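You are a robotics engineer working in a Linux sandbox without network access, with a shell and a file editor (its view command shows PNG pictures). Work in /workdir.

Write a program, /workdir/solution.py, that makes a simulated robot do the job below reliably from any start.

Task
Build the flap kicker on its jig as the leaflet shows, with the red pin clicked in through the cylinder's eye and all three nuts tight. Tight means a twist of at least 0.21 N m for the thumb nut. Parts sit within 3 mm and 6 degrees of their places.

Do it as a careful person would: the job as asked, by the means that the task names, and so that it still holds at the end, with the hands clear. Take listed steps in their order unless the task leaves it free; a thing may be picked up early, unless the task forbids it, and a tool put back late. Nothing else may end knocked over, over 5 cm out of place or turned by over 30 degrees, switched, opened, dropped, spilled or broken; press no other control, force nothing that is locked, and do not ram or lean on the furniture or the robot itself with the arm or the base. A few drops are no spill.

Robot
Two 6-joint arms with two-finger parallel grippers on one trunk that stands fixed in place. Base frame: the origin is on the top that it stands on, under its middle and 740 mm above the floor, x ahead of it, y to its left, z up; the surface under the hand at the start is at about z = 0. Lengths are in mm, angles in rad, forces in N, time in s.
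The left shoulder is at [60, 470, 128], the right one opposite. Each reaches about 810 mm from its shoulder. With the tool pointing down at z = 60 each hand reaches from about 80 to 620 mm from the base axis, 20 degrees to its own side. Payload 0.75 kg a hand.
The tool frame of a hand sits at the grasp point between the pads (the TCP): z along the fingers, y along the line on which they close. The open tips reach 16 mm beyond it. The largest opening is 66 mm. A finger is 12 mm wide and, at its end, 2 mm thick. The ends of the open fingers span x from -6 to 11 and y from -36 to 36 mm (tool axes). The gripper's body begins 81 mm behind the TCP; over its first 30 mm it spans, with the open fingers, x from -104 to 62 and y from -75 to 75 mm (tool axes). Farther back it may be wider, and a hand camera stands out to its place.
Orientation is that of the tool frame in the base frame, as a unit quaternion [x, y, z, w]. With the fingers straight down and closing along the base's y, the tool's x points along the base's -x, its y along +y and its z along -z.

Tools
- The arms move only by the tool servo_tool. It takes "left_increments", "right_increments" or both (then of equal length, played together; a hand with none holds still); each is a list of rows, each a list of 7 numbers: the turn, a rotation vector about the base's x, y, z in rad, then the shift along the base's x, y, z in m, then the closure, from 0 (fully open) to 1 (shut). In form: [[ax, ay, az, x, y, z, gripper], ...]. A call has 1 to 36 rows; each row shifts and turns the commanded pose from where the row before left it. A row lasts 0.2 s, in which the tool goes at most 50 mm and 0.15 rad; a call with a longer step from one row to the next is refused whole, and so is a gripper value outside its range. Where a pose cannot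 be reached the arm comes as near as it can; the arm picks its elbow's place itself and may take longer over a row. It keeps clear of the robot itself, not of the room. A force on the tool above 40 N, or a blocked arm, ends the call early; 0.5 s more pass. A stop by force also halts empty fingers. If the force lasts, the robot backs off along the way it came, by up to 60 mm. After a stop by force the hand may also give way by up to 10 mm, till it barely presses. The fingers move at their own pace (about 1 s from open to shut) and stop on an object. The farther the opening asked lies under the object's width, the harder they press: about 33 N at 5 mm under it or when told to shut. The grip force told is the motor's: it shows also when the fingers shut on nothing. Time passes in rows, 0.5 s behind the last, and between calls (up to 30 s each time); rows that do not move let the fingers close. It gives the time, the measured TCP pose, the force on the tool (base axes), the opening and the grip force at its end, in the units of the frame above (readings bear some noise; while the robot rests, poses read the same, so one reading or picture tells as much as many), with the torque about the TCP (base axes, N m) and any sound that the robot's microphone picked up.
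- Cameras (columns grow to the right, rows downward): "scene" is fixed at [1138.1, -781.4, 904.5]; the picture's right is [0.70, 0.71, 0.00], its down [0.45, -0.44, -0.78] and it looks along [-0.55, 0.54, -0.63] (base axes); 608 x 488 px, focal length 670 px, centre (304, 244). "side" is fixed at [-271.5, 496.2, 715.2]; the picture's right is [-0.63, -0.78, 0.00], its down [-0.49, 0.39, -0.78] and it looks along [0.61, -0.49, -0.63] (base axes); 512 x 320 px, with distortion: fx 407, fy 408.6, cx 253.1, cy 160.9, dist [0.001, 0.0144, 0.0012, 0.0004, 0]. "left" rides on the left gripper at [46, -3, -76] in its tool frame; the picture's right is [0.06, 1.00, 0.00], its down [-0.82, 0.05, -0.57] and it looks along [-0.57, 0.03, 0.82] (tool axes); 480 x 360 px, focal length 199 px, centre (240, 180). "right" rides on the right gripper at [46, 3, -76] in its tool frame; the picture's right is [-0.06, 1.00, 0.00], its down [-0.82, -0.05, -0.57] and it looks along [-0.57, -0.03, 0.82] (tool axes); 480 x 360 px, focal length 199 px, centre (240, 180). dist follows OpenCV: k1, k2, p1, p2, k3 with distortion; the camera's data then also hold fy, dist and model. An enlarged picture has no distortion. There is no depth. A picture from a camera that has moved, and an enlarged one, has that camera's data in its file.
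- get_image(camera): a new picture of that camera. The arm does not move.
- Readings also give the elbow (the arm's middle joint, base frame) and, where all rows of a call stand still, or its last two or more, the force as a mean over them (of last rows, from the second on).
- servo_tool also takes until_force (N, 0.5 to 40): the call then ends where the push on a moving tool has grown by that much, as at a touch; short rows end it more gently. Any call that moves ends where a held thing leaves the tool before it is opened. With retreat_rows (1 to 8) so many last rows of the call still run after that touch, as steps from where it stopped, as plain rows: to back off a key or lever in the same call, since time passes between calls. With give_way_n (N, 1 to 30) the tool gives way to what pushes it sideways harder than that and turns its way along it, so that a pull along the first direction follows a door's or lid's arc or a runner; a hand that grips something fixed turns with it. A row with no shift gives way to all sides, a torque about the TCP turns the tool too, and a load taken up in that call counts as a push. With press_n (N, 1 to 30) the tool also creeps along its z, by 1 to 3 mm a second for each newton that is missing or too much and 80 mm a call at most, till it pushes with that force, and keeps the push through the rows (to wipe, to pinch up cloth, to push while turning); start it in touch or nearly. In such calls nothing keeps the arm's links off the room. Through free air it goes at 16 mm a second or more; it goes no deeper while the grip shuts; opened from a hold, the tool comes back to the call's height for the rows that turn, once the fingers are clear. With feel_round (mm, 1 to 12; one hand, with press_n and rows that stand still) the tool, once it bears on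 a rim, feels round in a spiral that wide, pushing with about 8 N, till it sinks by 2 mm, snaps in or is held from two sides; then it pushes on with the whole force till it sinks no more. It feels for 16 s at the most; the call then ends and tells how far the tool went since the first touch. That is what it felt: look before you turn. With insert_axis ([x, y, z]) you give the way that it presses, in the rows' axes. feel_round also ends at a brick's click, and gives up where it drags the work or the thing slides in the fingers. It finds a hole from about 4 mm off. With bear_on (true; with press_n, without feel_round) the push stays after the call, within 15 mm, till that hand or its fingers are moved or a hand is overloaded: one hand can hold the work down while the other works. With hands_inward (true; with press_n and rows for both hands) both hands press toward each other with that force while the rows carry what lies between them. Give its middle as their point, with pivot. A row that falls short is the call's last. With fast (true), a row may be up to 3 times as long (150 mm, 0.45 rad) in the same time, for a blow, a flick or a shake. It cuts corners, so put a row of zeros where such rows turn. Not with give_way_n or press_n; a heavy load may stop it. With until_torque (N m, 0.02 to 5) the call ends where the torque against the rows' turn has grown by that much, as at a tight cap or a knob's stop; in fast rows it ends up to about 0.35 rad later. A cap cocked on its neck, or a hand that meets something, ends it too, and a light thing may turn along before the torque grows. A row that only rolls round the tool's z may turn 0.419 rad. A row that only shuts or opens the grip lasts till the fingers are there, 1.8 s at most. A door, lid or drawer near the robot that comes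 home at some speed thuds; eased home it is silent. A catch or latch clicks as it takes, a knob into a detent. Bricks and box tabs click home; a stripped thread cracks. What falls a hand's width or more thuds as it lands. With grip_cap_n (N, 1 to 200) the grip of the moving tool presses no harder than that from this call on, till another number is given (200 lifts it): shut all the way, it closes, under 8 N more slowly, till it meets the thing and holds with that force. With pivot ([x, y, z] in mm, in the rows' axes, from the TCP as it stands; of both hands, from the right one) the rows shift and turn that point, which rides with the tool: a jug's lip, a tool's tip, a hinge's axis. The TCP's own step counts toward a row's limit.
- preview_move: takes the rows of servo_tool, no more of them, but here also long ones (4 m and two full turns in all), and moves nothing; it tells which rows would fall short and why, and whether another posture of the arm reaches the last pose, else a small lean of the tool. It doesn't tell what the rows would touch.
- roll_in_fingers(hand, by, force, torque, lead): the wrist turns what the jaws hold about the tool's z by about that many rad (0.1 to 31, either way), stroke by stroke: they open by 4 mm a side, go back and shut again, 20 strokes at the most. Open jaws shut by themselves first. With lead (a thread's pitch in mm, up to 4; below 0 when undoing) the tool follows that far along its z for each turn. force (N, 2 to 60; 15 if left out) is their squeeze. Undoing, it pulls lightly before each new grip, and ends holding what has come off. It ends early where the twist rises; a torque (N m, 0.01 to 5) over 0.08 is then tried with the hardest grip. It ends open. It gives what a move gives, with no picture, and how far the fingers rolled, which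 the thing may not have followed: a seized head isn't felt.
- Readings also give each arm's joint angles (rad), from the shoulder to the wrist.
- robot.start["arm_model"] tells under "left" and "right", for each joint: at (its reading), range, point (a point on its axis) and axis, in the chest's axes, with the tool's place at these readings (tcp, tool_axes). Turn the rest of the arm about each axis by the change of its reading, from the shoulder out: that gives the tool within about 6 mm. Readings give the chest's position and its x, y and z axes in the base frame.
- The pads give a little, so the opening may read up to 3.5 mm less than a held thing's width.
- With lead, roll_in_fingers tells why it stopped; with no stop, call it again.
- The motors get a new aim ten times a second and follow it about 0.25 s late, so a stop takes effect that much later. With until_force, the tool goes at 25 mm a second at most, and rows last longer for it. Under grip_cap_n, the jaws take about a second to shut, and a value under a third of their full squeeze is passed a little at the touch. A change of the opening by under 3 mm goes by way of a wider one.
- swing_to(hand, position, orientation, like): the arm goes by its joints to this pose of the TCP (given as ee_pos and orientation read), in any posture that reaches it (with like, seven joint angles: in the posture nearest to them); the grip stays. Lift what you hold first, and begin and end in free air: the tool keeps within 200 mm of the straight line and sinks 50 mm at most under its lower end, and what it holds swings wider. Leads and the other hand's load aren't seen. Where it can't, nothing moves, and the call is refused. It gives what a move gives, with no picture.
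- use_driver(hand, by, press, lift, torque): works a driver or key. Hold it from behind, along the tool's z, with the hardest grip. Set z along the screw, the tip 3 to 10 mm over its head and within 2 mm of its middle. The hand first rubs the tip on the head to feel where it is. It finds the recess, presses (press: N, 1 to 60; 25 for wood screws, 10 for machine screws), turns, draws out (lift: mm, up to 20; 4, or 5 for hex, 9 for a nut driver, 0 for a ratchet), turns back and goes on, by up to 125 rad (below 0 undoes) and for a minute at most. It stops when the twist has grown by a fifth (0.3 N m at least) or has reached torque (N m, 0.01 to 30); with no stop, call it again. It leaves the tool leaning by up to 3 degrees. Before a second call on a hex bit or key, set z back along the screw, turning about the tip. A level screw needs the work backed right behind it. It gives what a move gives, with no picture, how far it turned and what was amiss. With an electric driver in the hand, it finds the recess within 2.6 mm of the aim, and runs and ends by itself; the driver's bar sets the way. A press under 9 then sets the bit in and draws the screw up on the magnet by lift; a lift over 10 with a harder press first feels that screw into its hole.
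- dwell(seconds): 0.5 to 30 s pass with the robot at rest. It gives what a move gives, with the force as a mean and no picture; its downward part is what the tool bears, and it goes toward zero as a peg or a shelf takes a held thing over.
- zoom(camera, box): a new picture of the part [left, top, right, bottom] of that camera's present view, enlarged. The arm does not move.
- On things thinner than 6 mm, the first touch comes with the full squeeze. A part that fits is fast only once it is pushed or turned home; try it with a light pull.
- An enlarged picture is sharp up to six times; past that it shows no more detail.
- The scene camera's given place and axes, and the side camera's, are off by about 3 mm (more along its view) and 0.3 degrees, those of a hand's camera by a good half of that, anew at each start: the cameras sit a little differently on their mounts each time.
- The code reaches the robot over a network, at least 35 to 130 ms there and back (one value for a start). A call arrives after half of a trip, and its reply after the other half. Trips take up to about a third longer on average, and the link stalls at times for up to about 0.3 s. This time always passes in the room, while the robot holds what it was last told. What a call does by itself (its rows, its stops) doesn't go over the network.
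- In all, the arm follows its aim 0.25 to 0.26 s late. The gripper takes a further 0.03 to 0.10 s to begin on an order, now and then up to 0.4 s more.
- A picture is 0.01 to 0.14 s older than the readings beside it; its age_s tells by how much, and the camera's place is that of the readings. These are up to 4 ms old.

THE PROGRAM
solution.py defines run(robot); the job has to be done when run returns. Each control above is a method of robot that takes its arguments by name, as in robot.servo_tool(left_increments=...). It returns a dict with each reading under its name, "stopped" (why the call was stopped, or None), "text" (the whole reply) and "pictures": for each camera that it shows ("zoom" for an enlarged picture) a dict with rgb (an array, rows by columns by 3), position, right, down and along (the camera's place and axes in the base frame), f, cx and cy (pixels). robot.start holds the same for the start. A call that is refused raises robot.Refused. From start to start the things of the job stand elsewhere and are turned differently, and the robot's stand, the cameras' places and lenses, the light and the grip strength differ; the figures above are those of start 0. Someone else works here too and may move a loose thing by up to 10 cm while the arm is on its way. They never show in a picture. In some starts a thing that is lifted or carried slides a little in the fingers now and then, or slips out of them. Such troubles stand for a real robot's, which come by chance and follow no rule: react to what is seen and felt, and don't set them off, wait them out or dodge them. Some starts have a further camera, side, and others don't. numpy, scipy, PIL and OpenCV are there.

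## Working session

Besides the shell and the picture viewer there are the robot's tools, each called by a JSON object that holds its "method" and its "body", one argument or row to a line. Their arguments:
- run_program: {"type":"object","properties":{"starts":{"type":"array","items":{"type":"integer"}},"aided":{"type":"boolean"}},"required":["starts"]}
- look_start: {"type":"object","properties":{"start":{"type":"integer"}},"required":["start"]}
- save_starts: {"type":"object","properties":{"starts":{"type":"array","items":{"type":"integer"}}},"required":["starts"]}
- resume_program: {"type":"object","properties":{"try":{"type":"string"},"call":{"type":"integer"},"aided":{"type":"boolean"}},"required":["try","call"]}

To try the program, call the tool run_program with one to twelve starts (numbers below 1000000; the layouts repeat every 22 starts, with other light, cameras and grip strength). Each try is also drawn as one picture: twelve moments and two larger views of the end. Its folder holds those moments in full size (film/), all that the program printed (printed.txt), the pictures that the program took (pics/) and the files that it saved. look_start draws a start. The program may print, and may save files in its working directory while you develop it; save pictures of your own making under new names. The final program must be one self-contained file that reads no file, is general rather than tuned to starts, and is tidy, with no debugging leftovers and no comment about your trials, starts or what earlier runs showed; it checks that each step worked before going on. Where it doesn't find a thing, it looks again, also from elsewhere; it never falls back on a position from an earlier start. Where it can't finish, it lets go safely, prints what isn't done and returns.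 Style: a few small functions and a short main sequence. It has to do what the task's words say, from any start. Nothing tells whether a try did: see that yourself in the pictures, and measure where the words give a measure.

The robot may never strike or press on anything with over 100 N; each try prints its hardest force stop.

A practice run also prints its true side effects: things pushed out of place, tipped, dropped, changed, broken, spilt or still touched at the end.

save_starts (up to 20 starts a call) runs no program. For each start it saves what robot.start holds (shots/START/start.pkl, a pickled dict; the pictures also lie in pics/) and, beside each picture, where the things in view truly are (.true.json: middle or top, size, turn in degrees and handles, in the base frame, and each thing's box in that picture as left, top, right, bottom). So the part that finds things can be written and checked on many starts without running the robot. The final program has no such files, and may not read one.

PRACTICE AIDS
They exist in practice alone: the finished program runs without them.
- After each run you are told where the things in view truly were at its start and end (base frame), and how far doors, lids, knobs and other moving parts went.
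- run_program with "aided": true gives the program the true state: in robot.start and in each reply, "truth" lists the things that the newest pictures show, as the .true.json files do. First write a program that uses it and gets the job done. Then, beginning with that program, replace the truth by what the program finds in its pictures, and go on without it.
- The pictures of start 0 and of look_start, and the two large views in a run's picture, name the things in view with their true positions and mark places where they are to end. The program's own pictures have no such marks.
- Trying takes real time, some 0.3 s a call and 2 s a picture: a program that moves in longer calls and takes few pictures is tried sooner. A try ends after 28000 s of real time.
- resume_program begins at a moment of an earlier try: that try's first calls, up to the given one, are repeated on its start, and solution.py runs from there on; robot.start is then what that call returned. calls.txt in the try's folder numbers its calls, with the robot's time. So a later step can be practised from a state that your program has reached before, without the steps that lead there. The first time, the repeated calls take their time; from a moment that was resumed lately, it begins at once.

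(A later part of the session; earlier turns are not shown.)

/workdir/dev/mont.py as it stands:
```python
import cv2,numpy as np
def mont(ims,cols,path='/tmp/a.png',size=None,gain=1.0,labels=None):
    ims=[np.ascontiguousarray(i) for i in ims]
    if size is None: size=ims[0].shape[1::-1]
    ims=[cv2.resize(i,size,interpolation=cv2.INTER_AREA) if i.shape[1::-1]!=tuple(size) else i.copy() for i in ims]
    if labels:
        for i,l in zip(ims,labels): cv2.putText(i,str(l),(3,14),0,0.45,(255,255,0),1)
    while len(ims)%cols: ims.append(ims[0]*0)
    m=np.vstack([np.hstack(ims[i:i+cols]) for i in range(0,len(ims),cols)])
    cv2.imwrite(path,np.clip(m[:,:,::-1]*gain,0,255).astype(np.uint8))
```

{"method": "run_program", "body": {
  "starts": [20,21,42,43,44,46,48,49,50,51],
  "aided": false
}}

```text
start 20: the program ran to its end; ended at 2577 s after 1696 calls; force stops 0; side effects: none; picture: runs/034_start20/film.png
truly, at the start (base frame, mm): spacer sleeve middle [176.0, -559.0, 13.0], turned 33.0 degrees; spacer sleeve middle [204.0, -175.0, 13.0], turned -12.0 degrees; pivot bush middle [397.0, -406.0, 20.0], turned 105.0 degrees; flap finger middle [349.0, -531.0, 13.0], turned 69.0 degrees; nose roller middle [258.0, -427.0, 12.0], turned -37.0 degrees; air cylinder middle [499.0, -518.0, 18.0], turned -11.0 degrees; cheek plate middle [296.0, 99.0, 22.0], turned -16.0 degrees; lock pin middle [148.0, 279.0, 7.0], turned 116.0 degrees; thumb nut middle [544.0, 133.0, 9.0], turned -87.0 degrees; thumb nut middle [350.0, 323.0, 9.0], turned -125.0 degrees; thumb nut middle [518.0, 299.0, 9.0], turned 56.0 degrees; pin block middle [250.0, 235.0, 17.0], turned -90.0 degrees; leaflet middle [642.0, -144.0, 133.0], turned -82.0 degrees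; plywood rest middle [297.0, 101.0, 9.0], turned -106.0 degrees
truly, at the end (base frame, mm): spacer sleeve middle [287.0, -73.0, 43.0], turned 157.0 degrees; spacer sleeve middle [265.0, -179.0, 43.0], turned -118.0 degrees; pivot bush middle [307.0, -28.0, 43.0], turned 149.0 degrees; flap finger middle [255.0, -235.0, 43.0], turned -71.0 degrees; nose roller middle [301.0, -276.0, 42.0], turned -6.0 degrees; air cylinder middle [337.0, -157.0, 48.0], turned -28.0 degrees; cheek plate middle [315.0, -131.0, 56.0], turned -106.0 degrees; lock pin middle [169.0, 7.0, 7.0], turned -58.0 degrees; thumb nut middle [544.0, 133.0, 9.0], turned -87.0 degrees; thumb nut middle [350.0, 323.0, 9.0], turned -125.0 degrees; thumb nut middle [518.0, 299.0, 9.0], turned 56.0 degrees; pin block middle [250.0, 235.0, 17.0], turned -90.0 degrees; plywood rest middle [297.0, 101.0, 9.0], turned -106.0 degrees
the fingers did not close on the sleeve; looking again
the top plate does not go in; looking again
the top plate is not to be found; looking again
the top plate is not to be found; looking again
the top plate is not to be found; looking again
no hand can bring the top plate to its place; looking again
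the top plate is not to be found; looking again
the pin does not go in; looking again
the left arm was stopped: stopped in row 7 (left hand): the held thing left the tool; the commanded pose is now the measured one; looking again
the pin does not go in; looking again
the pin does not go in; looking again
the pin does not go in; looking again
the pin does not go in; looking again
the pin does not go in; looking again
the pin does not go in; looking again
the pin does not go in; looking again
the pin does not go in; looking again
the pin does not go in; looking again
Giving up: the pin could not be fitted
Not done: pin, nut, nut, nut

start 21: the program ran to its end; ended at 939 s after 562 calls; force stops 0; side effects: none; picture: runs/034_start21/film.png
truly, at the start (base frame, mm): spacer sleeve middle [118.0, -109.0, 13.0], turned 73.0 degrees; spacer sleeve middle [259.0, -453.0, 13.0], turned 65.0 degrees; pivot bush middle [331.0, -353.0, 20.0], turned -12.0 degrees; flap finger middle [535.0, -409.0, 13.0], turned -13.0 degrees; nose roller middle [370.0, -505.0, 12.0], turned -94.0 degrees; air cylinder middle [452.0, -113.0, 18.0], turned -93.0 degrees; cheek plate middle [327.0, 190.0, 22.0], turned 2.0 degrees; lock pin middle [113.0, 74.0, 7.0], turned 108.0 degrees; thumb nut middle [462.0, 91.0, 9.0], turned 14.0 degrees; thumb nut middle [53.0, 322.0, 9.0], turned 92.0 degrees; thumb nut middle [335.0, 319.0, 9.0], turned -165.0 degrees; plywood rest middle [326.0, 193.0, 9.0], turned -88.0 degrees; leaflet middle [666.0, -13.0, 133.0], turned -93.0 degrees; pin block middle [250.0, 335.0, 17.0], turned -90.0 degrees
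truly, at the end (base frame, mm): spacer sleeve middle [288.0, 26.0, 43.0], turned 59.0 degrees; spacer sleeve middle [265.0, -77.0, 43.0], turned 126.0 degrees; pivot bush middle [307.0, 72.0, 43.0], turned 33.0 degrees; flap finger middle [256.0, -135.0, 43.0], turned -71.0 degrees; nose roller middle [301.0, -176.0, 42.0], turned -34.0 degrees; air cylinder middle [336.0, -56.0, 47.0], turned -28.0 degrees; cheek plate middle [282.0, -49.0, 60.0], turned -90.0 degrees; lock pin middle [268.0, -20.0, 49.0], turned -58.0 degrees; thumb nut middle [287.0, 26.0, 72.0], turned -69.0 degrees; thumb nut middle [300.0, -176.0, 72.0], turned -68.0 degrees; thumb nut middle [265.0, -78.0, 72.0], turned 100.0 degrees; pin block middle [250.0, 335.0, 17.0], turned -90.0 degrees; plywood rest middle [326.0, 193.0, 9.0], turned -88.0 degrees
The flap kicker is built.

start 42: the program ran to its end; ended at 1481 s after 815 calls; force stops 0; side effects: none; picture: runs/034_start42/film.png
truly, at the start (base frame, mm): spacer sleeve middle [176.0, -559.0, 13.0], turned 33.0 degrees; spacer sleeve middle [204.0, -175.0, 13.0], turned -12.0 degrees; pivot bush middle [397.0, -406.0, 20.0], turned 105.0 degrees; flap finger middle [349.0, -531.0, 13.0], turned 69.0 degrees; nose roller middle [258.0, -427.0, 12.0], turned -37.0 degrees; air cylinder middle [499.0, -518.0, 18.0], turned -11.0 degrees; cheek plate middle [296.0, 99.0, 22.0], turned -16.0 degrees; lock pin middle [148.0, 279.0, 7.0], turned 116.0 degrees; thumb nut middle [544.0, 133.0, 9.0], turned -87.0 degrees; thumb nut middle [350.0, 323.0, 9.0], turned -125.0 degrees; thumb nut middle [518.0, 299.0, 9.0], turned 56.0 degrees; pin block middle [250.0, 235.0, 17.0], turned -90.0 degrees; leaflet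 middle [642.0, -144.0, 133.0], turned -82.0 degrees; plywood rest middle [297.0, 101.0, 9.0], turned -106.0 degrees
truly, at the end (base frame, mm): spacer sleeve middle [287.0, -75.0, 43.0], turned 55.0 degrees; spacer sleeve middle [265.0, -177.0, 43.0], turned -123.0 degrees; pivot bush middle [307.0, -28.0, 43.0], turned 150.0 degrees; flap finger middle [256.0, -235.0, 43.0], turned -71.0 degrees; nose roller middle [301.0, -276.0, 42.0], turned -6.0 degrees; air cylinder middle [337.0, -157.0, 47.0], turned -28.0 degrees; cheek plate middle [282.0, -150.0, 60.0], turned -90.0 degrees; lock pin middle [268.0, -120.0, 49.0], turned -44.0 degrees; thumb nut middle [287.0, -74.0, 72.0], turned -99.0 degrees; thumb nut middle [265.0, -178.0, 72.0], turned -20.0 degrees; thumb nut middle [300.0, -276.0, 72.0], turned -82.0 degrees; pin block middle [250.0, 235.0, 17.0], turned -90.0 degrees; plywood rest middle [296.0, 101.0, 9.0], turned -106.0 degrees
the left arm was stopped: stopped in row 21 (left hand): the held thing left the tool; the commanded pose is now the measured one; looking again
no hand can bring the top plate to its place; looking again
the right arm was stopped: stopped in row 5 (right hand): the held thing left the tool; the commanded pose is now the measured one; looking again
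no hand can bring the top plate to its place; looking again
The flap kicker is built.

start 43: the program ran to its end; ended at 919 s after 552 calls; force stops 0; side effects: none; picture: runs/034_start43/film.png
truly, at the start (base frame, mm): spacer sleeve middle [118.0, -109.0, 13.0], turned 73.0 degrees; spacer sleeve middle [259.0, -453.0, 13.0], turned 65.0 degrees; pivot bush middle [331.0, -353.0, 20.0], turned -12.0 degrees; flap finger middle [535.0, -409.0, 13.0], turned -13.0 degrees; nose roller middle [370.0, -505.0, 12.0], turned -94.0 degrees; air cylinder middle [452.0, -113.0, 18.0], turned -93.0 degrees; cheek plate middle [327.0, 190.0, 22.0], turned 2.0 degrees; lock pin middle [113.0, 74.0, 7.0], turned 108.0 degrees; thumb nut middle [462.0, 91.0, 9.0], turned 14.0 degrees; thumb nut middle [53.0, 322.0, 9.0], turned 92.0 degrees; thumb nut middle [335.0, 319.0, 9.0], turned -165.0 degrees; plywood rest middle [326.0, 193.0, 9.0], turned -88.0 degrees; pin block middle [250.0, 335.0, 17.0], turned -90.0 degrees; leaflet middle [666.0, -13.0, 133.0], turned -93.0 degrees
truly, at the end (base frame, mm): spacer sleeve middle [287.0, 27.0, 43.0], turned 43.0 degrees; spacer sleeve middle [265.0, -78.0, 43.0], turned 126.0 degrees; pivot bush middle [308.0, 72.0, 43.0], turned 33.0 degrees; flap finger middle [256.0, -135.0, 43.0], turned -71.0 degrees; nose roller middle [301.0, -176.0, 42.0], turned -33.0 degrees; air cylinder middle [337.0, -57.0, 47.0], turned -28.0 degrees; cheek plate middle [282.0, -50.0, 60.0], turned -90.0 degrees; lock pin middle [268.0, -20.0, 49.0], turned -55.0 degrees; thumb nut middle [287.0, 26.0, 72.0], turned -70.0 degrees; thumb nut middle [300.0, -176.0, 72.0], turned -73.0 degrees; thumb nut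 middle [265.0, -78.0, 72.0], turned 107.0 degrees; pin block middle [250.0, 335.0, 17.0], turned -90.0 degrees; plywood rest middle [326.0, 193.0, 9.0], turned -88.0 degrees
The flap kicker is built.

start 44: the program ran to its end; ended at 962 s after 627 calls; force stops 0; side effects: none; picture: runs/034_start44/film.png
truly, at the start (base frame, mm): spacer sleeve middle [448.0, -145.0, 13.0], turned 173.0 degrees; spacer sleeve middle [135.0, -118.0, 13.0], turned -51.0 degrees; pivot bush middle [495.0, -140.0, 20.0], turned 172.0 degrees; flap finger middle [128.0, -6.0, 13.0], turned -96.0 degrees; nose roller middle [146.0, -204.0, 12.0], turned 41.0 degrees; air cylinder middle [514.0, -401.0, 18.0], turned 169.0 degrees; cheek plate middle [291.0, 195.0, 22.0], turned 4.0 degrees; lock pin middle [502.0, 240.0, 7.0], turned -80.0 degrees; thumb nut middle [511.0, 24.0, 9.0], turned 174.0 degrees; thumb nut middle [398.0, 325.0, 9.0], turned -69.0 degrees; thumb nut middle [315.0, 300.0, 9.0], turned -60.0 degrees; plywood rest middle [290.0, 198.0, 9.0], turned -86.0 degrees; pin block middle [250.0, 335.0, 17.0], turned -90.0 degrees; leaflet middle [681.0, -7.0, 133.0], turned -89.0 degrees
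truly, at the end (base frame, mm): spacer sleeve middle [265.0, -78.0, 43.0], turned -124.0 degrees; spacer sleeve middle [287.0, 26.0, 43.0], turned -67.0 degrees; pivot bush middle [307.0, 72.0, 43.0], turned 88.0 degrees; flap finger middle [256.0, -135.0, 43.0], turned -70.0 degrees; nose roller middle [301.0, -175.0, 42.0], turned 31.0 degrees; air cylinder middle [337.0, -56.0, 47.0], turned -28.0 degrees; cheek plate middle [282.0, -50.0, 60.0], turned -90.0 degrees; lock pin middle [268.0, -20.0, 49.0], turned 112.0 degrees; thumb nut middle [287.0, 26.0, 72.0], turned -134.0 degrees; thumb nut middle [300.0, -176.0, 72.0], turned -3.0 degrees; thumb nut middle [265.0, -78.0, 72.0], turned -170.0 degrees; pin block middle [250.0, 335.0, 17.0], turned -90.0 degrees; plywood rest middle [290.0, 198.0, 9.0], turned -86.0 degrees
the bush slipped out; looking again
the roller is not where it was; looking again
the nut slipped out; looking again
The flap kicker is built.

start 46: the program ran to its end; ended at 909 s after 542 calls; force stops 0; side effects: none; picture: runs/034_start46/film.png
truly, at the start (base frame, mm): spacer sleeve middle [382.0, -291.0, 13.0], turned 121.0 degrees; spacer sleeve middle [196.0, -478.0, 13.0], turned -4.0 degrees; pivot bush middle [450.0, -157.0, 20.0], turned 83.0 degrees; flap finger middle [194.0, -257.0, 13.0], turned -8.0 degrees; nose roller middle [210.0, -104.0, 12.0], turned 32.0 degrees; air cylinder middle [367.0, -416.0, 18.0], turned -111.0 degrees; cheek plate middle [276.0, 221.0, 22.0], turned 2.0 degrees; lock pin middle [310.0, 414.0, 7.0], turned 3.0 degrees; thumb nut middle [85.0, 70.0, 9.0], turned 142.0 degrees; thumb nut middle [497.0, 384.0, 9.0], turned -30.0 degrees; thumb nut middle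 [524.0, 295.0, 9.0], turned -15.0 degrees; plywood rest middle [276.0, 224.0, 9.0], turned -88.0 degrees; pin block middle [250.0, 335.0, 17.0], turned -90.0 degrees; leaflet middle [629.0, 7.0, 133.0], turned -87.0 degrees
truly, at the end (base frame, mm): spacer sleeve middle [288.0, 26.0, 43.0], turned 106.0 degrees; spacer sleeve middle [265.0, -78.0, 43.0], turned 14.0 degrees; pivot bush middle [307.0, 72.0, 43.0], turned 141.0 degrees; flap finger middle [255.0, -135.0, 43.0], turned -71.0 degrees; nose roller middle [301.0, -176.0, 42.0], turned -102.0 degrees; air cylinder middle [336.0, -57.0, 47.0], turned -28.0 degrees; cheek plate middle [282.0, -50.0, 60.0], turned -90.0 degrees; lock pin middle [268.0, -20.0, 49.0], turned -51.0 degrees; thumb nut middle [287.0, 26.0, 72.0], turned 69.0 degrees; thumb nut middle [300.0, -176.0, 72.0], turned 1.0 degrees; thumb nut middle [265.0, -78.0, 72.0], turned -46.0 degrees; pin block middle [250.0, 335.0, 17.0], turned -90.0 degrees; plywood rest middle [276.0, 224.0, 9.0], turned -88.0 degrees
The flap kicker is built.

start 48: the program ran to its end; ended at 943 s after 611 calls; force stops 0; side effects: none; picture: runs/034_start48/film.png
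truly, at the start (base frame, mm): spacer sleeve middle [430.0, -441.0, 13.0], turned -133.0 degrees; spacer sleeve middle [396.0, -258.0, 13.0], turned -129.0 degrees; pivot bush middle [140.0, -4.0, 20.0], turned 66.0 degrees; flap finger middle [264.0, -270.0, 13.0], turned -93.0 degrees; nose roller middle [176.0, -213.0, 12.0], turned -48.0 degrees; air cylinder middle [445.0, -216.0, 18.0], turned -91.0 degrees; cheek plate middle [341.0, 225.0, 22.0], turned -5.0 degrees; lock pin middle [543.0, 267.0, 7.0], turned 15.0 degrees; thumb nut middle [431.0, 457.0, 9.0], turned 51.0 degrees; thumb nut middle [447.0, 38.0, 9.0], turned -45.0 degrees; thumb nut middle [148.0, 204.0, 9.0], turned 85.0 degrees; plywood rest middle [341.0, 228.0, 9.0], turned -95.0 degrees; pin block middle [250.0, 335.0, 17.0], turned -90.0 degrees; leaflet middle [608.0, -151.0, 133.0], turned -84.0 degrees
truly, at the end (base frame, mm): spacer sleeve middle [287.0, 26.0, 43.0], turned -74.0 degrees; spacer sleeve middle [265.0, -78.0, 43.0], turned -84.0 degrees; pivot bush middle [307.0, 72.0, 43.0], turned 35.0 degrees; flap finger middle [255.0, -136.0, 43.0], turned -70.0 degrees; nose roller middle [301.0, -176.0, 42.0], turned -3.0 degrees; air cylinder middle [337.0, -57.0, 47.0], turned -28.0 degrees; cheek plate middle [281.0, -50.0, 60.0], turned -90.0 degrees; lock pin middle [268.0, -20.0, 49.0], turned 137.0 degrees; thumb nut middle [265.0, -78.0, 72.0], turned -69.0 degrees; thumb nut middle [287.0, 26.0, 72.0], turned -128.0 degrees; thumb nut middle [300.0, -176.0, 72.0], turned 15.0 degrees; pin block middle [250.0, 335.0, 17.0], turned -90.0 degrees; plywood rest middle [341.0, 228.0, 9.0], turned -95.0 degrees
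The flap kicker is built.

start 49: the program ran to its end; ended at 919 s after 571 calls; force stops 0; side effects: none; picture: runs/034_start49/film.png
truly, at the start (base frame, mm): spacer sleeve middle [163.0, -28.0, 13.0], turned -103.0 degrees; spacer sleeve middle [223.0, -444.0, 13.0], turned 44.0 degrees; pivot bush middle [272.0, -320.0, 20.0], turned 36.0 degrees; flap finger middle [454.0, -426.0, 13.0], turned 147.0 degrees; nose roller middle [91.0, -213.0, 12.0], turned -50.0 degrees; air cylinder middle [427.0, -253.0, 18.0], turned 48.0 degrees; cheek plate middle [316.0, 130.0, 22.0], turned 4.0 degrees; lock pin middle [55.0, 122.0, 7.0], turned 126.0 degrees; thumb nut middle [341.0, 277.0, 9.0], turned -163.0 degrees; thumb nut middle [460.0, -94.0, 9.0], turned 157.0 degrees; thumb nut middle [145.0, 361.0, 9.0], turned 84.0 degrees; plywood rest middle [315.0, 133.0, 9.0], turned -86.0 degrees; pin block middle [200.0, 285.0, 17.0], turned -90.0 degrees; leaflet middle [623.0, -173.0, 133.0], turned -91.0 degrees
truly, at the end (base frame, mm): spacer sleeve middle [216.0, -128.0, 43.0], turned -45.0 degrees; spacer sleeve middle [238.0, -23.0, 43.0], turned 106.0 degrees; pivot bush middle [258.0, 22.0, 43.0], turned 36.0 degrees; flap finger middle [206.0, -185.0, 43.0], turned -70.0 degrees; nose roller middle [251.0, -226.0, 42.0], turned -80.0 degrees; air cylinder middle [287.0, -107.0, 47.0], turned -28.0 degrees; cheek plate middle [232.0, -100.0, 60.0], turned -90.0 degrees; lock pin middle [218.0, -70.0, 49.0], turned -53.0 degrees; thumb nut middle [250.0, -226.0, 72.0], turned -128.0 degrees; thumb nut middle [237.0, -24.0, 72.0], turned 149.0 degrees; thumb nut middle [215.0, -128.0, 72.0], turned -175.0 degrees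; pin block middle [200.0, 285.0, 17.0], turned -90.0 degrees; plywood rest middle [315.0, 133.0, 9.0], turned -86.0 degrees
The flap kicker is built.

start 50: the program ran to its end; ended at 916 s after 592 calls; force stops 0; side effects: none; picture: runs/034_start50/film.png
truly, at the start (base frame, mm): spacer sleeve middle [155.0, -48.0, 13.0], turned -119.0 degrees; spacer sleeve middle [214.0, -152.0, 13.0], turned 153.0 degrees; pivot bush middle [210.0, 37.0, 20.0], turned -89.0 degrees; flap finger middle [126.0, 24.0, 13.0], turned 23.0 degrees; nose roller middle [210.0, -331.0, 12.0], turned -147.0 degrees; air cylinder middle [479.0, -373.0, 18.0], turned -156.0 degrees; cheek plate middle [230.0, 268.0, 22.0], turned 22.0 degrees; lock pin middle [347.0, 563.0, 7.0], turned -170.0 degrees; thumb nut middle [474.0, 358.0, 9.0], turned -7.0 degrees; thumb nut middle [609.0, 374.0, 9.0], turned -103.0 degrees; thumb nut middle [428.0, 415.0, 9.0], turned 44.0 degrees; plywood rest middle [229.0, 270.0, 9.0], turned -68.0 degrees; pin block middle [250.0, 435.0, 17.0], turned -90.0 degrees; leaflet middle [643.0, 57.0, 133.0], turned -95.0 degrees
truly, at the end (base frame, mm): spacer sleeve middle [287.0, 126.0, 43.0], turned -103.0 degrees; pivot bush middle [307.0, 171.0, 43.0], turned -163.0 degrees; flap finger middle [256.0, -35.0, 43.0], turned -70.0 degrees; nose roller middle [301.0, -75.0, 42.0], turned -132.0 degrees; air cylinder middle [337.0, 43.0, 47.0], turned -28.0 degrees; cheek plate middle [282.0, 49.0, 60.0], turned -90.0 degrees; lock pin middle [268.0, 80.0, 49.0], turned -7.0 degrees; thumb nut middle [300.0, -76.0, 72.0], turned -87.0 degrees; thumb nut middle [265.0, 22.0, 72.0], turned -159.0 degrees; thumb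 nut middle [287.0, 126.0, 72.0], turned -26.0 degrees; pin block middle [250.0, 435.0, 17.0], turned -90.0 degrees; plywood rest middle [229.0, 270.0, 9.0], turned -68.0 degrees
the sleeve is not where it was; looking again
The flap kicker is built.

start 51: the program ran to its end; ended at 949 s after 561 calls; force stops 0; side effects: none; picture: runs/034_start51/film.png
truly, at the start (base frame, mm): spacer sleeve middle [366.0, -357.0, 13.0], turned -29.0 degrees; spacer sleeve middle [197.0, -120.0, 13.0], turned 42.0 degrees; pivot bush middle [57.0, -263.0, 20.0], turned 104.0 degrees; flap finger middle [474.0, -246.0, 13.0], turned -10.0 degrees; nose roller middle [291.0, -240.0, 12.0], turned -53.0 degrees; air cylinder middle [452.0, -458.0, 18.0], turned -97.0 degrees; cheek plate middle [279.0, 199.0, 22.0], turned -6.0 degrees; lock pin middle [132.0, 335.0, 7.0], turned 37.0 degrees; thumb nut middle [211.0, 63.0, 9.0], turned 0.0 degrees; thumb nut middle [522.0, 339.0, 9.0], turned 18.0 degrees; thumb nut middle [330.0, 358.0, 9.0], turned -149.0 degrees; plywood rest middle [279.0, 202.0, 9.0], turned -96.0 degrees; leaflet middle [621.0, 59.0, 133.0], turned -87.0 degrees; pin block middle [250.0, 335.0, 17.0], turned -90.0 degrees
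truly, at the end (base frame, mm): spacer sleeve middle [287.0, 26.0, 43.0], turned 16.0 degrees; spacer sleeve middle [265.0, -77.0, 43.0], turned 88.0 degrees; pivot bush middle [307.0, 71.0, 43.0], turned 104.0 degrees; flap finger middle [256.0, -135.0, 43.0], turned -70.0 degrees; nose roller middle [301.0, -176.0, 42.0], turned -83.0 degrees; air cylinder middle [337.0, -57.0, 47.0], turned -28.0 degrees; cheek plate middle [282.0, -50.0, 60.0], turned -90.0 degrees; lock pin middle [268.0, -20.0, 49.0], turned 95.0 degrees; thumb nut middle [287.0, 26.0, 72.0], turned 35.0 degrees; thumb nut middle [265.0, -78.0, 72.0], turned -39.0 degrees; thumb nut middle [300.0, -176.0, 72.0], turned -25.0 degrees; pin block middle [250.0, 335.0, 17.0], turned -90.0 degrees; plywood rest middle [279.0, 202.0, 9.0], turned -96.0 degrees
the bush is not where it was; looking again
The flap kicker is built.
```

View /workdir/runs/034_start20/film.png

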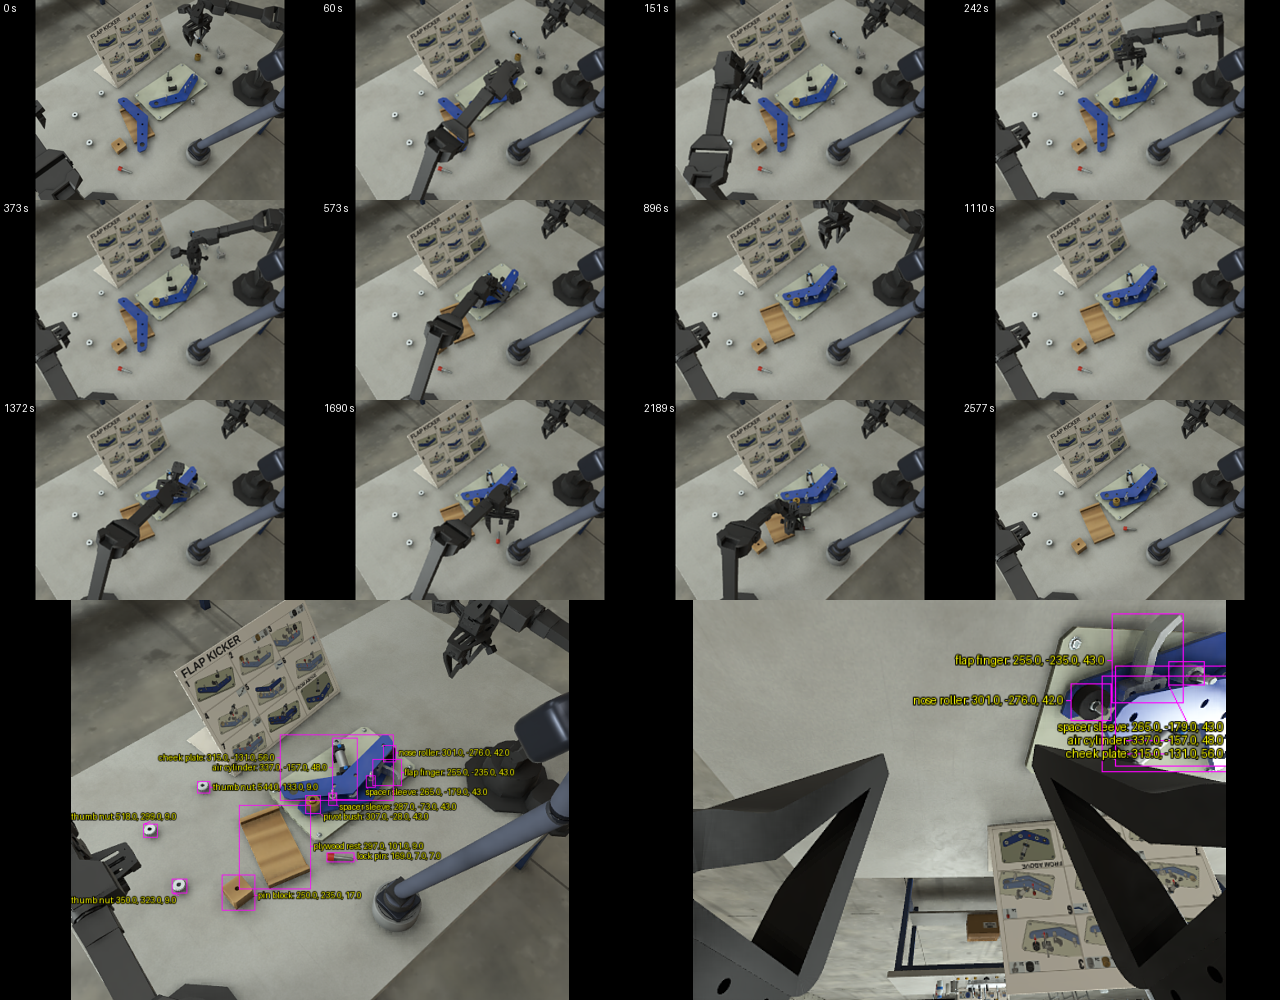

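```bash
cd /workdir; cp solution.py dev/v034.py; ls runs/034_start20 runs/034_start20/pics | head -40; ls runs/034_start20/pics | wc -l; head -5 runs/034_start20/calls.txt | cut -c1-300
```

```text
runs/034_start20:
calls.txt
film
film.png
pics
printed.txt
solution.py

runs/034_start20/pics:
000_left.json
000_left.png
000_right.json
000_right.png
000_scene.json
000_scene.png
000_side.json
000_side.png
007_zoom.json
007_zoom.png
009_zoom.json
009_zoom.png
012_zoom.json
012_zoom.png
014_zoom.json
014_zoom.png
017_zoom.json
017_zoom.png
019_zoom.json
019_zoom.png
022_zoom.json
022_zoom.png
024_zoom.json
024_zoom.png
026_zoom.json
026_zoom.png
029_zoom.json
029_zoom.png
031_zoom.json
031_zoom.png
037_zoom.json
1070
1 0.8 s swing_to
2 1.6 s swing_to
3 3.8 s servo_tool
4 4.7 s swing_to
5 7.6 s servo_tool
```

```bash
cd /workdir; awk '$2>455 && $2<720' runs/034_start20/calls.txt | awk '{printf "%s:%s:%s  ", $1,$2,substr($4,1,5)} END{print ""}'; cat dev/m.py; cat src/75_grips.py src/50_plan.py
```

```text
430:455.5:servo  431:456.5:servo  432:457.7:servo  433:458.5:servo  434:462.9:servo  435:463.9:servo  436:466.1:servo  437:468.0:servo  438:469.4:servo  439:469.5:zoom  440:473.1:servo  441:474.0:swing  442:481.3:servo  443:481.4:zoom  444:482.9:servo  445:484.8:servo  446:486.0:servo  447:487.4:servo  448:489.0:servo  449:497.0:servo  450:502.7:servo  451:502.8:zoom  452:503.0:zoom  453:504.1:servo  454:505.1:servo  455:506.1:servo  456:507.4:servo  457:508.2:servo  458:512.6:servo  459:513.9:servo  460:514.9:servo  461:515.7:servo  462:520.1:servo  463:521.4:servo  464:522.2:servo  465:526.6:servo  466:527.8:servo  467:528.6:servo  468:533.1:servo  469:535.5:servo  470:535.6:zoom  471:535.8:zoom  472:537.0:servo  473:538.0:servo  474:539.0:servo  475:540.2:servo  476:541.0:servo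  477:545.5:servo  478:547.1:servo  479:547.2:zoom  480:547.4:zoom  481:548.3:servo  482:549.4:servo  483:550.4:servo  484:551.6:servo  485:552.7:servo  486:557.1:servo  487:558.4:servo  488:559.7:servo  489:560.5:servo  490:565.0:servo  491:566.3:servo  492:567.3:servo  493:568.1:servo  494:572.5:servo  495:574.9:servo  496:575.1:zoom  497:575.2:zoom  498:576.3:servo  499:577.4:servo  500:578.6:servo  501:579.8:servo  502:580.6:servo  503:585.0:servo  504:586.4:servo  505:587.2:servo  506:591.6:servo  507:593.5:servo  508:593.6:zoom  509:593.7:zoom  510:594.6:servo  511:595.7:servo  512:596.7:servo  513:597.9:servo  514:599.0:servo  515:603.4:servo  516:605.0:servo  517:606.6:servo  518:609.6:servo  519:611.6:servo  520:613.1:servo  521:614.0:swing  522:619.3:servo  523:620.1:swing  524:623.1:servo  525:623.2:zoom  526:625.5:servo  527:625.6:zoom  528:630.7:zoom  529:631.0:zoom  530:633.2:servo  531:633.3:zoom  532:638.2:zoom  533:638.5:zoom  534:641.1:servo  535:641.2:zoom  536:646.2:zoom  537:649.4:servo  538:649.5:zoom  539:650.7:zoom  540:654.2:servo  541:655.0:swing  542:658.2:servo  543:658.4:zoom  544:666.3:servo  545:667.1:swing  546:670.1:servo  547:670.2:zoom  548:678.6:servo  549:678.7:zoom  550:686.7:servo  551:687.5:swing  552:691.1:servo  553:691.2:zoom  554:699.5:servo  555:700.3:swing  556:702.5:servo  557:702.6:zoom  558:709.5:servo  559:710.4:swing  560:713.5:servo  561:713.7:zoom  
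import sys,cv2; sys.path.insert(0,'/workdir/dev')
from mont import mont
import glob
# m.py run cols pat1 pat2...
run,cols=sys.argv[1],int(sys.argv[2]); fs=[f for p in sys.argv[3:] for f in sorted(glob.glob(f'/workdir/runs/{run}/{p}'))]
mont([cv2.imread(f)[...,::-1] for f in fs],cols,size=(480,360) if cols<4 else (360,270),labels=[f.split('/')[-1] for f in fs])
# ---------------------------------------------------------------- choosing grips

STAND_OFF, HOVER = 55, 20  # how far from a grip, and how high over a part's entry, the hand stops to look
RELAY_COST = 7
Move = namedtuple("Move", "arm grip pose place final")  # a part goes from pose to place: its goal, or a relay


def grip_costs(arm, kind, pose, room, lift):
    """For each grip on a part at this pose: its cost, and the part's pose as turned to suit it best."""
    poses = pose @ kind.symmetries
    tools, widths, openings, costs = (np.array(column) for column in zip(*kind.grips))
    tools = poses[:, None] @ tools
    tilt = np.arccos(np.clip(-tools[..., Z, Z], -1, 1)) / DEGREE
    some = (tilt < 66) & (abs(tools[..., Z, Y]) < 0.67)
    some[some] = strain(arm, shift(z=lift) @ tools[some]) + strain(arm, tools[some] @ shift(z=-STAND_OFF)) < NEVER
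    slant = 1 + tools[..., Z, :3] @ SIGHT_LINE
    cost = costs / 2 + (tilt / 28) ** 2 + 20 * tools[..., Z, Y] ** 2 + 5 * slant ** 2 + 10 * NEVER * ~some
    for width, opening in set(zip(widths, openings)):
        these = some & (widths == width) & (openings == opening)
        cost[these] += rate(arm, tools[these], room, hand_points(width, opening))
    return cost.min(0), poses[cost.argmin(0)]


def relay_places(bench, part, rest, room):
    """Free places on the table where a part may be set down in this rest, to be taken anew."""
    kind, base = part.kind, bench.arms[0].base
    spots = carry(base, at_height(np.mgrid[100:500:20, -300:301:20].reshape(2, -1).T, 0))
    far = np.max([norm(spots - carry(base, np.multiply(SHOULDER, (1, side, 0))), axis=1) for side in (1, -1)], 0)
    spots = spots[np.argsort(far + 0.1 * norm(spots - part.goal[:3, 3], axis=1))]
    spots = np.array([shift(x, y) for x, y, _ in [carry(part.pose, kind.middle), *spots]])
    places, yaws = [], range(0, 360, 45) if len(kind.yaws(rest)) > 1 else [0]
    for yaw in yaws:
        poses = spots @ turn(Z, yaw * DEGREE) @ rest
        poses = poses[room.crowding(carry(poses, kind.skin) + (0, 0, 2)) < 0.5]
        for _ in range(4 if len(yaws) > 1 else 12):
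            if len(poses):
                places.append(poses[0])
                poses = poses[norm(poses[:, :2, 3] - poses[0, :2, 3], axis=1) > 45]
    return places


def choose_move(bench, part):
    """The cheapest way to bring a part to its goal, or nearer to that."""
    kind, room, options = part.kind, bench.room(without=part), []
    takes = [grip_costs(arm, kind, part.pose, room, 40) for arm in bench.arms]
    fits = [grip_costs(arm, kind, part.goal, room, part.entry + HOVER) for arm in bench.arms]

    def consider(puts, extra, final):
        for arm, (take, poses), (put, places) in zip(bench.arms, takes, puts):
            best = np.argmin(take + put)
            cost = take[best] + put[best] + extra + 0.5 * arm.parked
            options.append((cost, Move(arm, kind.grips[best], poses[best], places[best], final)))

    consider(fits, 0, True)
    for rank, rest in enumerate(kind.stages):
        if min(cost for cost, _ in options) < RELAY_COST + 2 + 40 * rank:
            break
        for place in relay_places(bench, part, rest, room):
            there = [grip_costs(arm, kind, place, room, 40) for arm in bench.arms]
            stays = norm(carry(place - part.pose, kind.middle)[:2]) < 30
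            onward = min(50 + 20 * stays, *((again[0] + fit[0]).min() for again, fit in zip(there, fits)))
            consider(there, RELAY_COST + onward + 10 * rank, False)
    cost, move = min(options, key=lambda option: option[0])
    if cost >= NEVER:
        raise Trouble(f"no hand can bring the {kind.name} to its place")
    return move


# ---------------------------------------------------------------- keeping clear

def skin(solid, pitch):
    """Points on the surface of a solid that is given as two rings of corners, one above the other."""
    low, high = np.split(np.array(solid, float), 2)
    rings = np.linspace(low, high, int(norm(high - low, axis=1).max() / pitch) + 2)
    return np.vstack([np.linspace(a, b, int(norm(b - a) / pitch) + 2)[1:]
                      for ring in rings for a, b in zip(ring, np.roll(ring, -1, 0))])


def box_skin(x0, x1, y, z0, z1, pitch=14):
    """Points on the sides and the front end of a box."""
    corners, front = rectangle(x0, x1, -y, y), np.mgrid[x0:x1:pitch, -y:y:pitch].reshape(2, -1).T
    return np.r_[skin(np.r_[at_height(corners, z0), at_height(corners, z1)], pitch), at_height(front, z1)]


HAND_BODY = np.vstack([box_skin(-28, 28, 82, -105, -68), box_skin(28, 68, 28, -100, -66),
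                       box_skin(-118, -28, 33, -140, -88), box_skin(-42, 42, 52, -230, -120, 40)])
ELBOW_TO_WRIST = box_skin(-40, 40, 40, 0, FOREARM, 50)
DICE = np.random.default_rng(0)
NEVER = 1000  # the cost of a pose that collides or is out of reach


@functools.lru_cache
def hand_points(*openings):
    points = [HAND_BODY]
    for opening, side in itertools.product(openings, (1, -1)):
        lower, upper = finger_corners(opening, side)
        points += [skin(lower, 7), skin(upper[:8], 10)]
    return np.vstack(points)


class Room:
    """Height maps of what stands on the table, grown by margins, and what it costs to be within each."""
    MARGINS, COSTS, CELL, HALF = (2, 4, 8, 14, 24), (NEVER, 4, 1.5, 0.6, 0.2), 2, 1000

    def __init__(self, placed):
        count = 2 * self.HALF // self.CELL
        height = np.full((count, count), -99, np.float32)
        for shape, T in placed:
            for solid, planes in zip(shape.solids, shape.planes):
                corners, planes = carry(T, solid), planes @ inv(T)
                (i0, j0), (i1, j1) = self.cells(corners.min(0)), self.cells(corners.max(0)) + 1
                xy = np.moveaxis(np.mgrid[i0:i1, j0:j1], 0, -1) * self.CELL - self.HALF
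                up = planes[:, Z] + 1e-7
                z = -(xy @ planes[:, :2].T + planes[:, 3]) / up
                top, bottom = z[..., up > 0].min(-1), z[..., up < 0].max(-1)
                height[i0:i1, j0:j1] = np.maximum(height[i0:i1, j0:j1], np.where(top > bottom, top, -99))
        self.maps = np.array([cv2.dilate(height, cv2.getStructuringElement(cv2.MORPH_ELLIPSE, (m | 1, m | 1))) + m
                              for m in self.MARGINS]).reshape(len(self.MARGINS), -1)

    def cells(self, points):
        return ((np.clip(points[..., :2], -self.HALF, self.HALF - 4) + self.HALF) / self.CELL + 0.5).astype(int)

    def heights(self, xy):
        """How high things stand at these places."""
        return np.maximum(self.maps[1, self.cells(xy) @ (2 * self.HALF // self.CELL, 1)] - self.MARGINS[1], 0)

    def crowding(self, points):
        """What it costs to have these points where they are; there is one cost for each set of points."""
        cells, z = self.cells(points) @ (2 * self.HALF // self.CELL, 1), points[..., Z]
        near = (z < self.maps[:, cells]).any(-1)
        return np.tensordot(self.COSTS, near, 1) + NEVER * (z < 1).any(-1)


def strain(arm, tools, leeway=0.0):
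    """How awkward the arm's postures are for these tool poses.

    The hand should keep off the arm's own foot, and away from postures in which something went wrong.
    """
    q, foot = arm.joints(tools), carry(arm.base, (SHOULDER[X], arm.side * SHOULDER[Y], 47))
    slack = np.minimum(q - LOWEST, HIGHEST - q)
    cramp = (158, 158, 222) - norm(carry(tools, [(0, 36, -45), (0, -36, -45), (-12, 0, -177)]) - foot, axis=-1)
    shunning = sum(np.exp(-np.square((q - bad) / (0.3, 0.3, 0.3, 0.5, 0.4, 1)).sum(-1)) for bad in arm.shunned)
    return (np.exp(-np.maximum(slack, 0) / 0.15).sum(-1) + 0.12 * q[..., 5] ** 2 + 0.5 * q[..., 3] ** 2
            + 0.7 * np.maximum(cramp.max(-1), 0) + 4 * shunning + NEVER * (slack < -leeway).any(-1))


def rate(arm, tools, room, points):
    """The cost of each tool pose: its posture, and how close these points of the hand come to anything."""
    cost = strain(arm, tools)
    for part in np.array_split(np.flatnonzero(cost < NEVER), len(tools) // 300 + 1):
        elbows = arm.base @ links(arm.joints(tools[part]), arm.side)[0]
        cost[part] += room.crowding(carry(tools[part], points)) + room.crowding(carry(elbows, ELBOW_TO_WRIST))
    return cost


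def travel(arm, tool, room, load=np.zeros((0, 3))):
    """Takes the hand, and the points of its load, to a pose on the lowest route that is clear."""
    goal, points = arm.joints(tool), np.vstack([hand_points(max(arm.opening, (1 - arm.closure) * FULL_OPENING)), load])

    def crowding(path):
        elbows, _, tools = (arm.base @ T for T in links(path + arm.offsets, arm.side))
        return room.crowding(carry(tools, points)) + room.crowding(carry(elbows, ELBOW_TO_WRIST))

    def route(height, detour=None):
        top = max(arm.tool()[Z, 3], tool[Z, 3]) + height
        vias = [arm.joints(shift(z=max(0, top - T[Z, 3])) @ T) for T in (arm.tool(), tool)]
        if detour is not None:
            vias.insert(1, np.mean(vias, 0) + detour)
        knots = [arm.q, *np.clip(vias, np.minimum(LOWEST, np.minimum(arm.q, goal)), HIGHEST), goal]
        path = np.vstack([np.linspace(a, b, int(abs(b - a).max() / 0.03) + 1) for a, b in zip(knots, knots[1:])])
        return crowding(path).sum() + 0.02 * len(path), knots[1:]

    heights = (-999, 0, 30, 60, 100, 150, 240)
    routes = [route(height) for height in heights]
    if min(cost for cost, _ in routes) >= NEVER:
        routes += [route(DICE.choice(heights), DICE.normal(0, (0.4, 0.3, 0.3, 0.3, 0.3, 0.8))) for _ in range(80)]
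    arm.go(*min(routes, key=lambda pair: pair[0])[1])


def attitudes(headings, pitches, rolls=(0,)):
    """Tool attitudes: the fingers point down, tipped ahead by pitch and sideways by roll (degrees)."""
    h, p, r = np.transpose(list(itertools.product(headings, pitches, rolls))) * DEGREE
    return turn(Z, h) @ turn(Y, -p) @ turn(X, r) @ DOWN


SIGHT_LINE = np.array([-0.22, 0, 0.975])  # in the tool's frame: the middle of the camera's free view


def viewpoint(arm, target, distance, room, extra=lambda tools: 0):
    """A good tool pose for looking at a point, from straight above if it can be had."""
    tools = attitudes(range(0, 360, 15), range(-30, 50, 10), range(-40, 41, 10))
    sight = tools[:, :3, :3] @ SIGHT_LINE
    tools[:, :3, 3] = target - distance * sight - tools[:, :3, :3] @ arm.mount[:3, 3]
    cost = strain(arm, tools) + 12 * (1 + sight[:, Z]) + 0.7 * abs(arm.joints(tools) - arm.q).max(1) + extra(tools)
    few = np.argsort(cost)[:200]
    cost = cost[few] + 3 * (rate(arm, tools[few], room, hand_points(arm.opening)) - strain(arm, tools[few]))
    if cost.min() >= NEVER:
        raise Trouble(f"the {arm.name} hand cannot look at {np.round(target)}")
    return tools[few[cost.argmin()]]
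```

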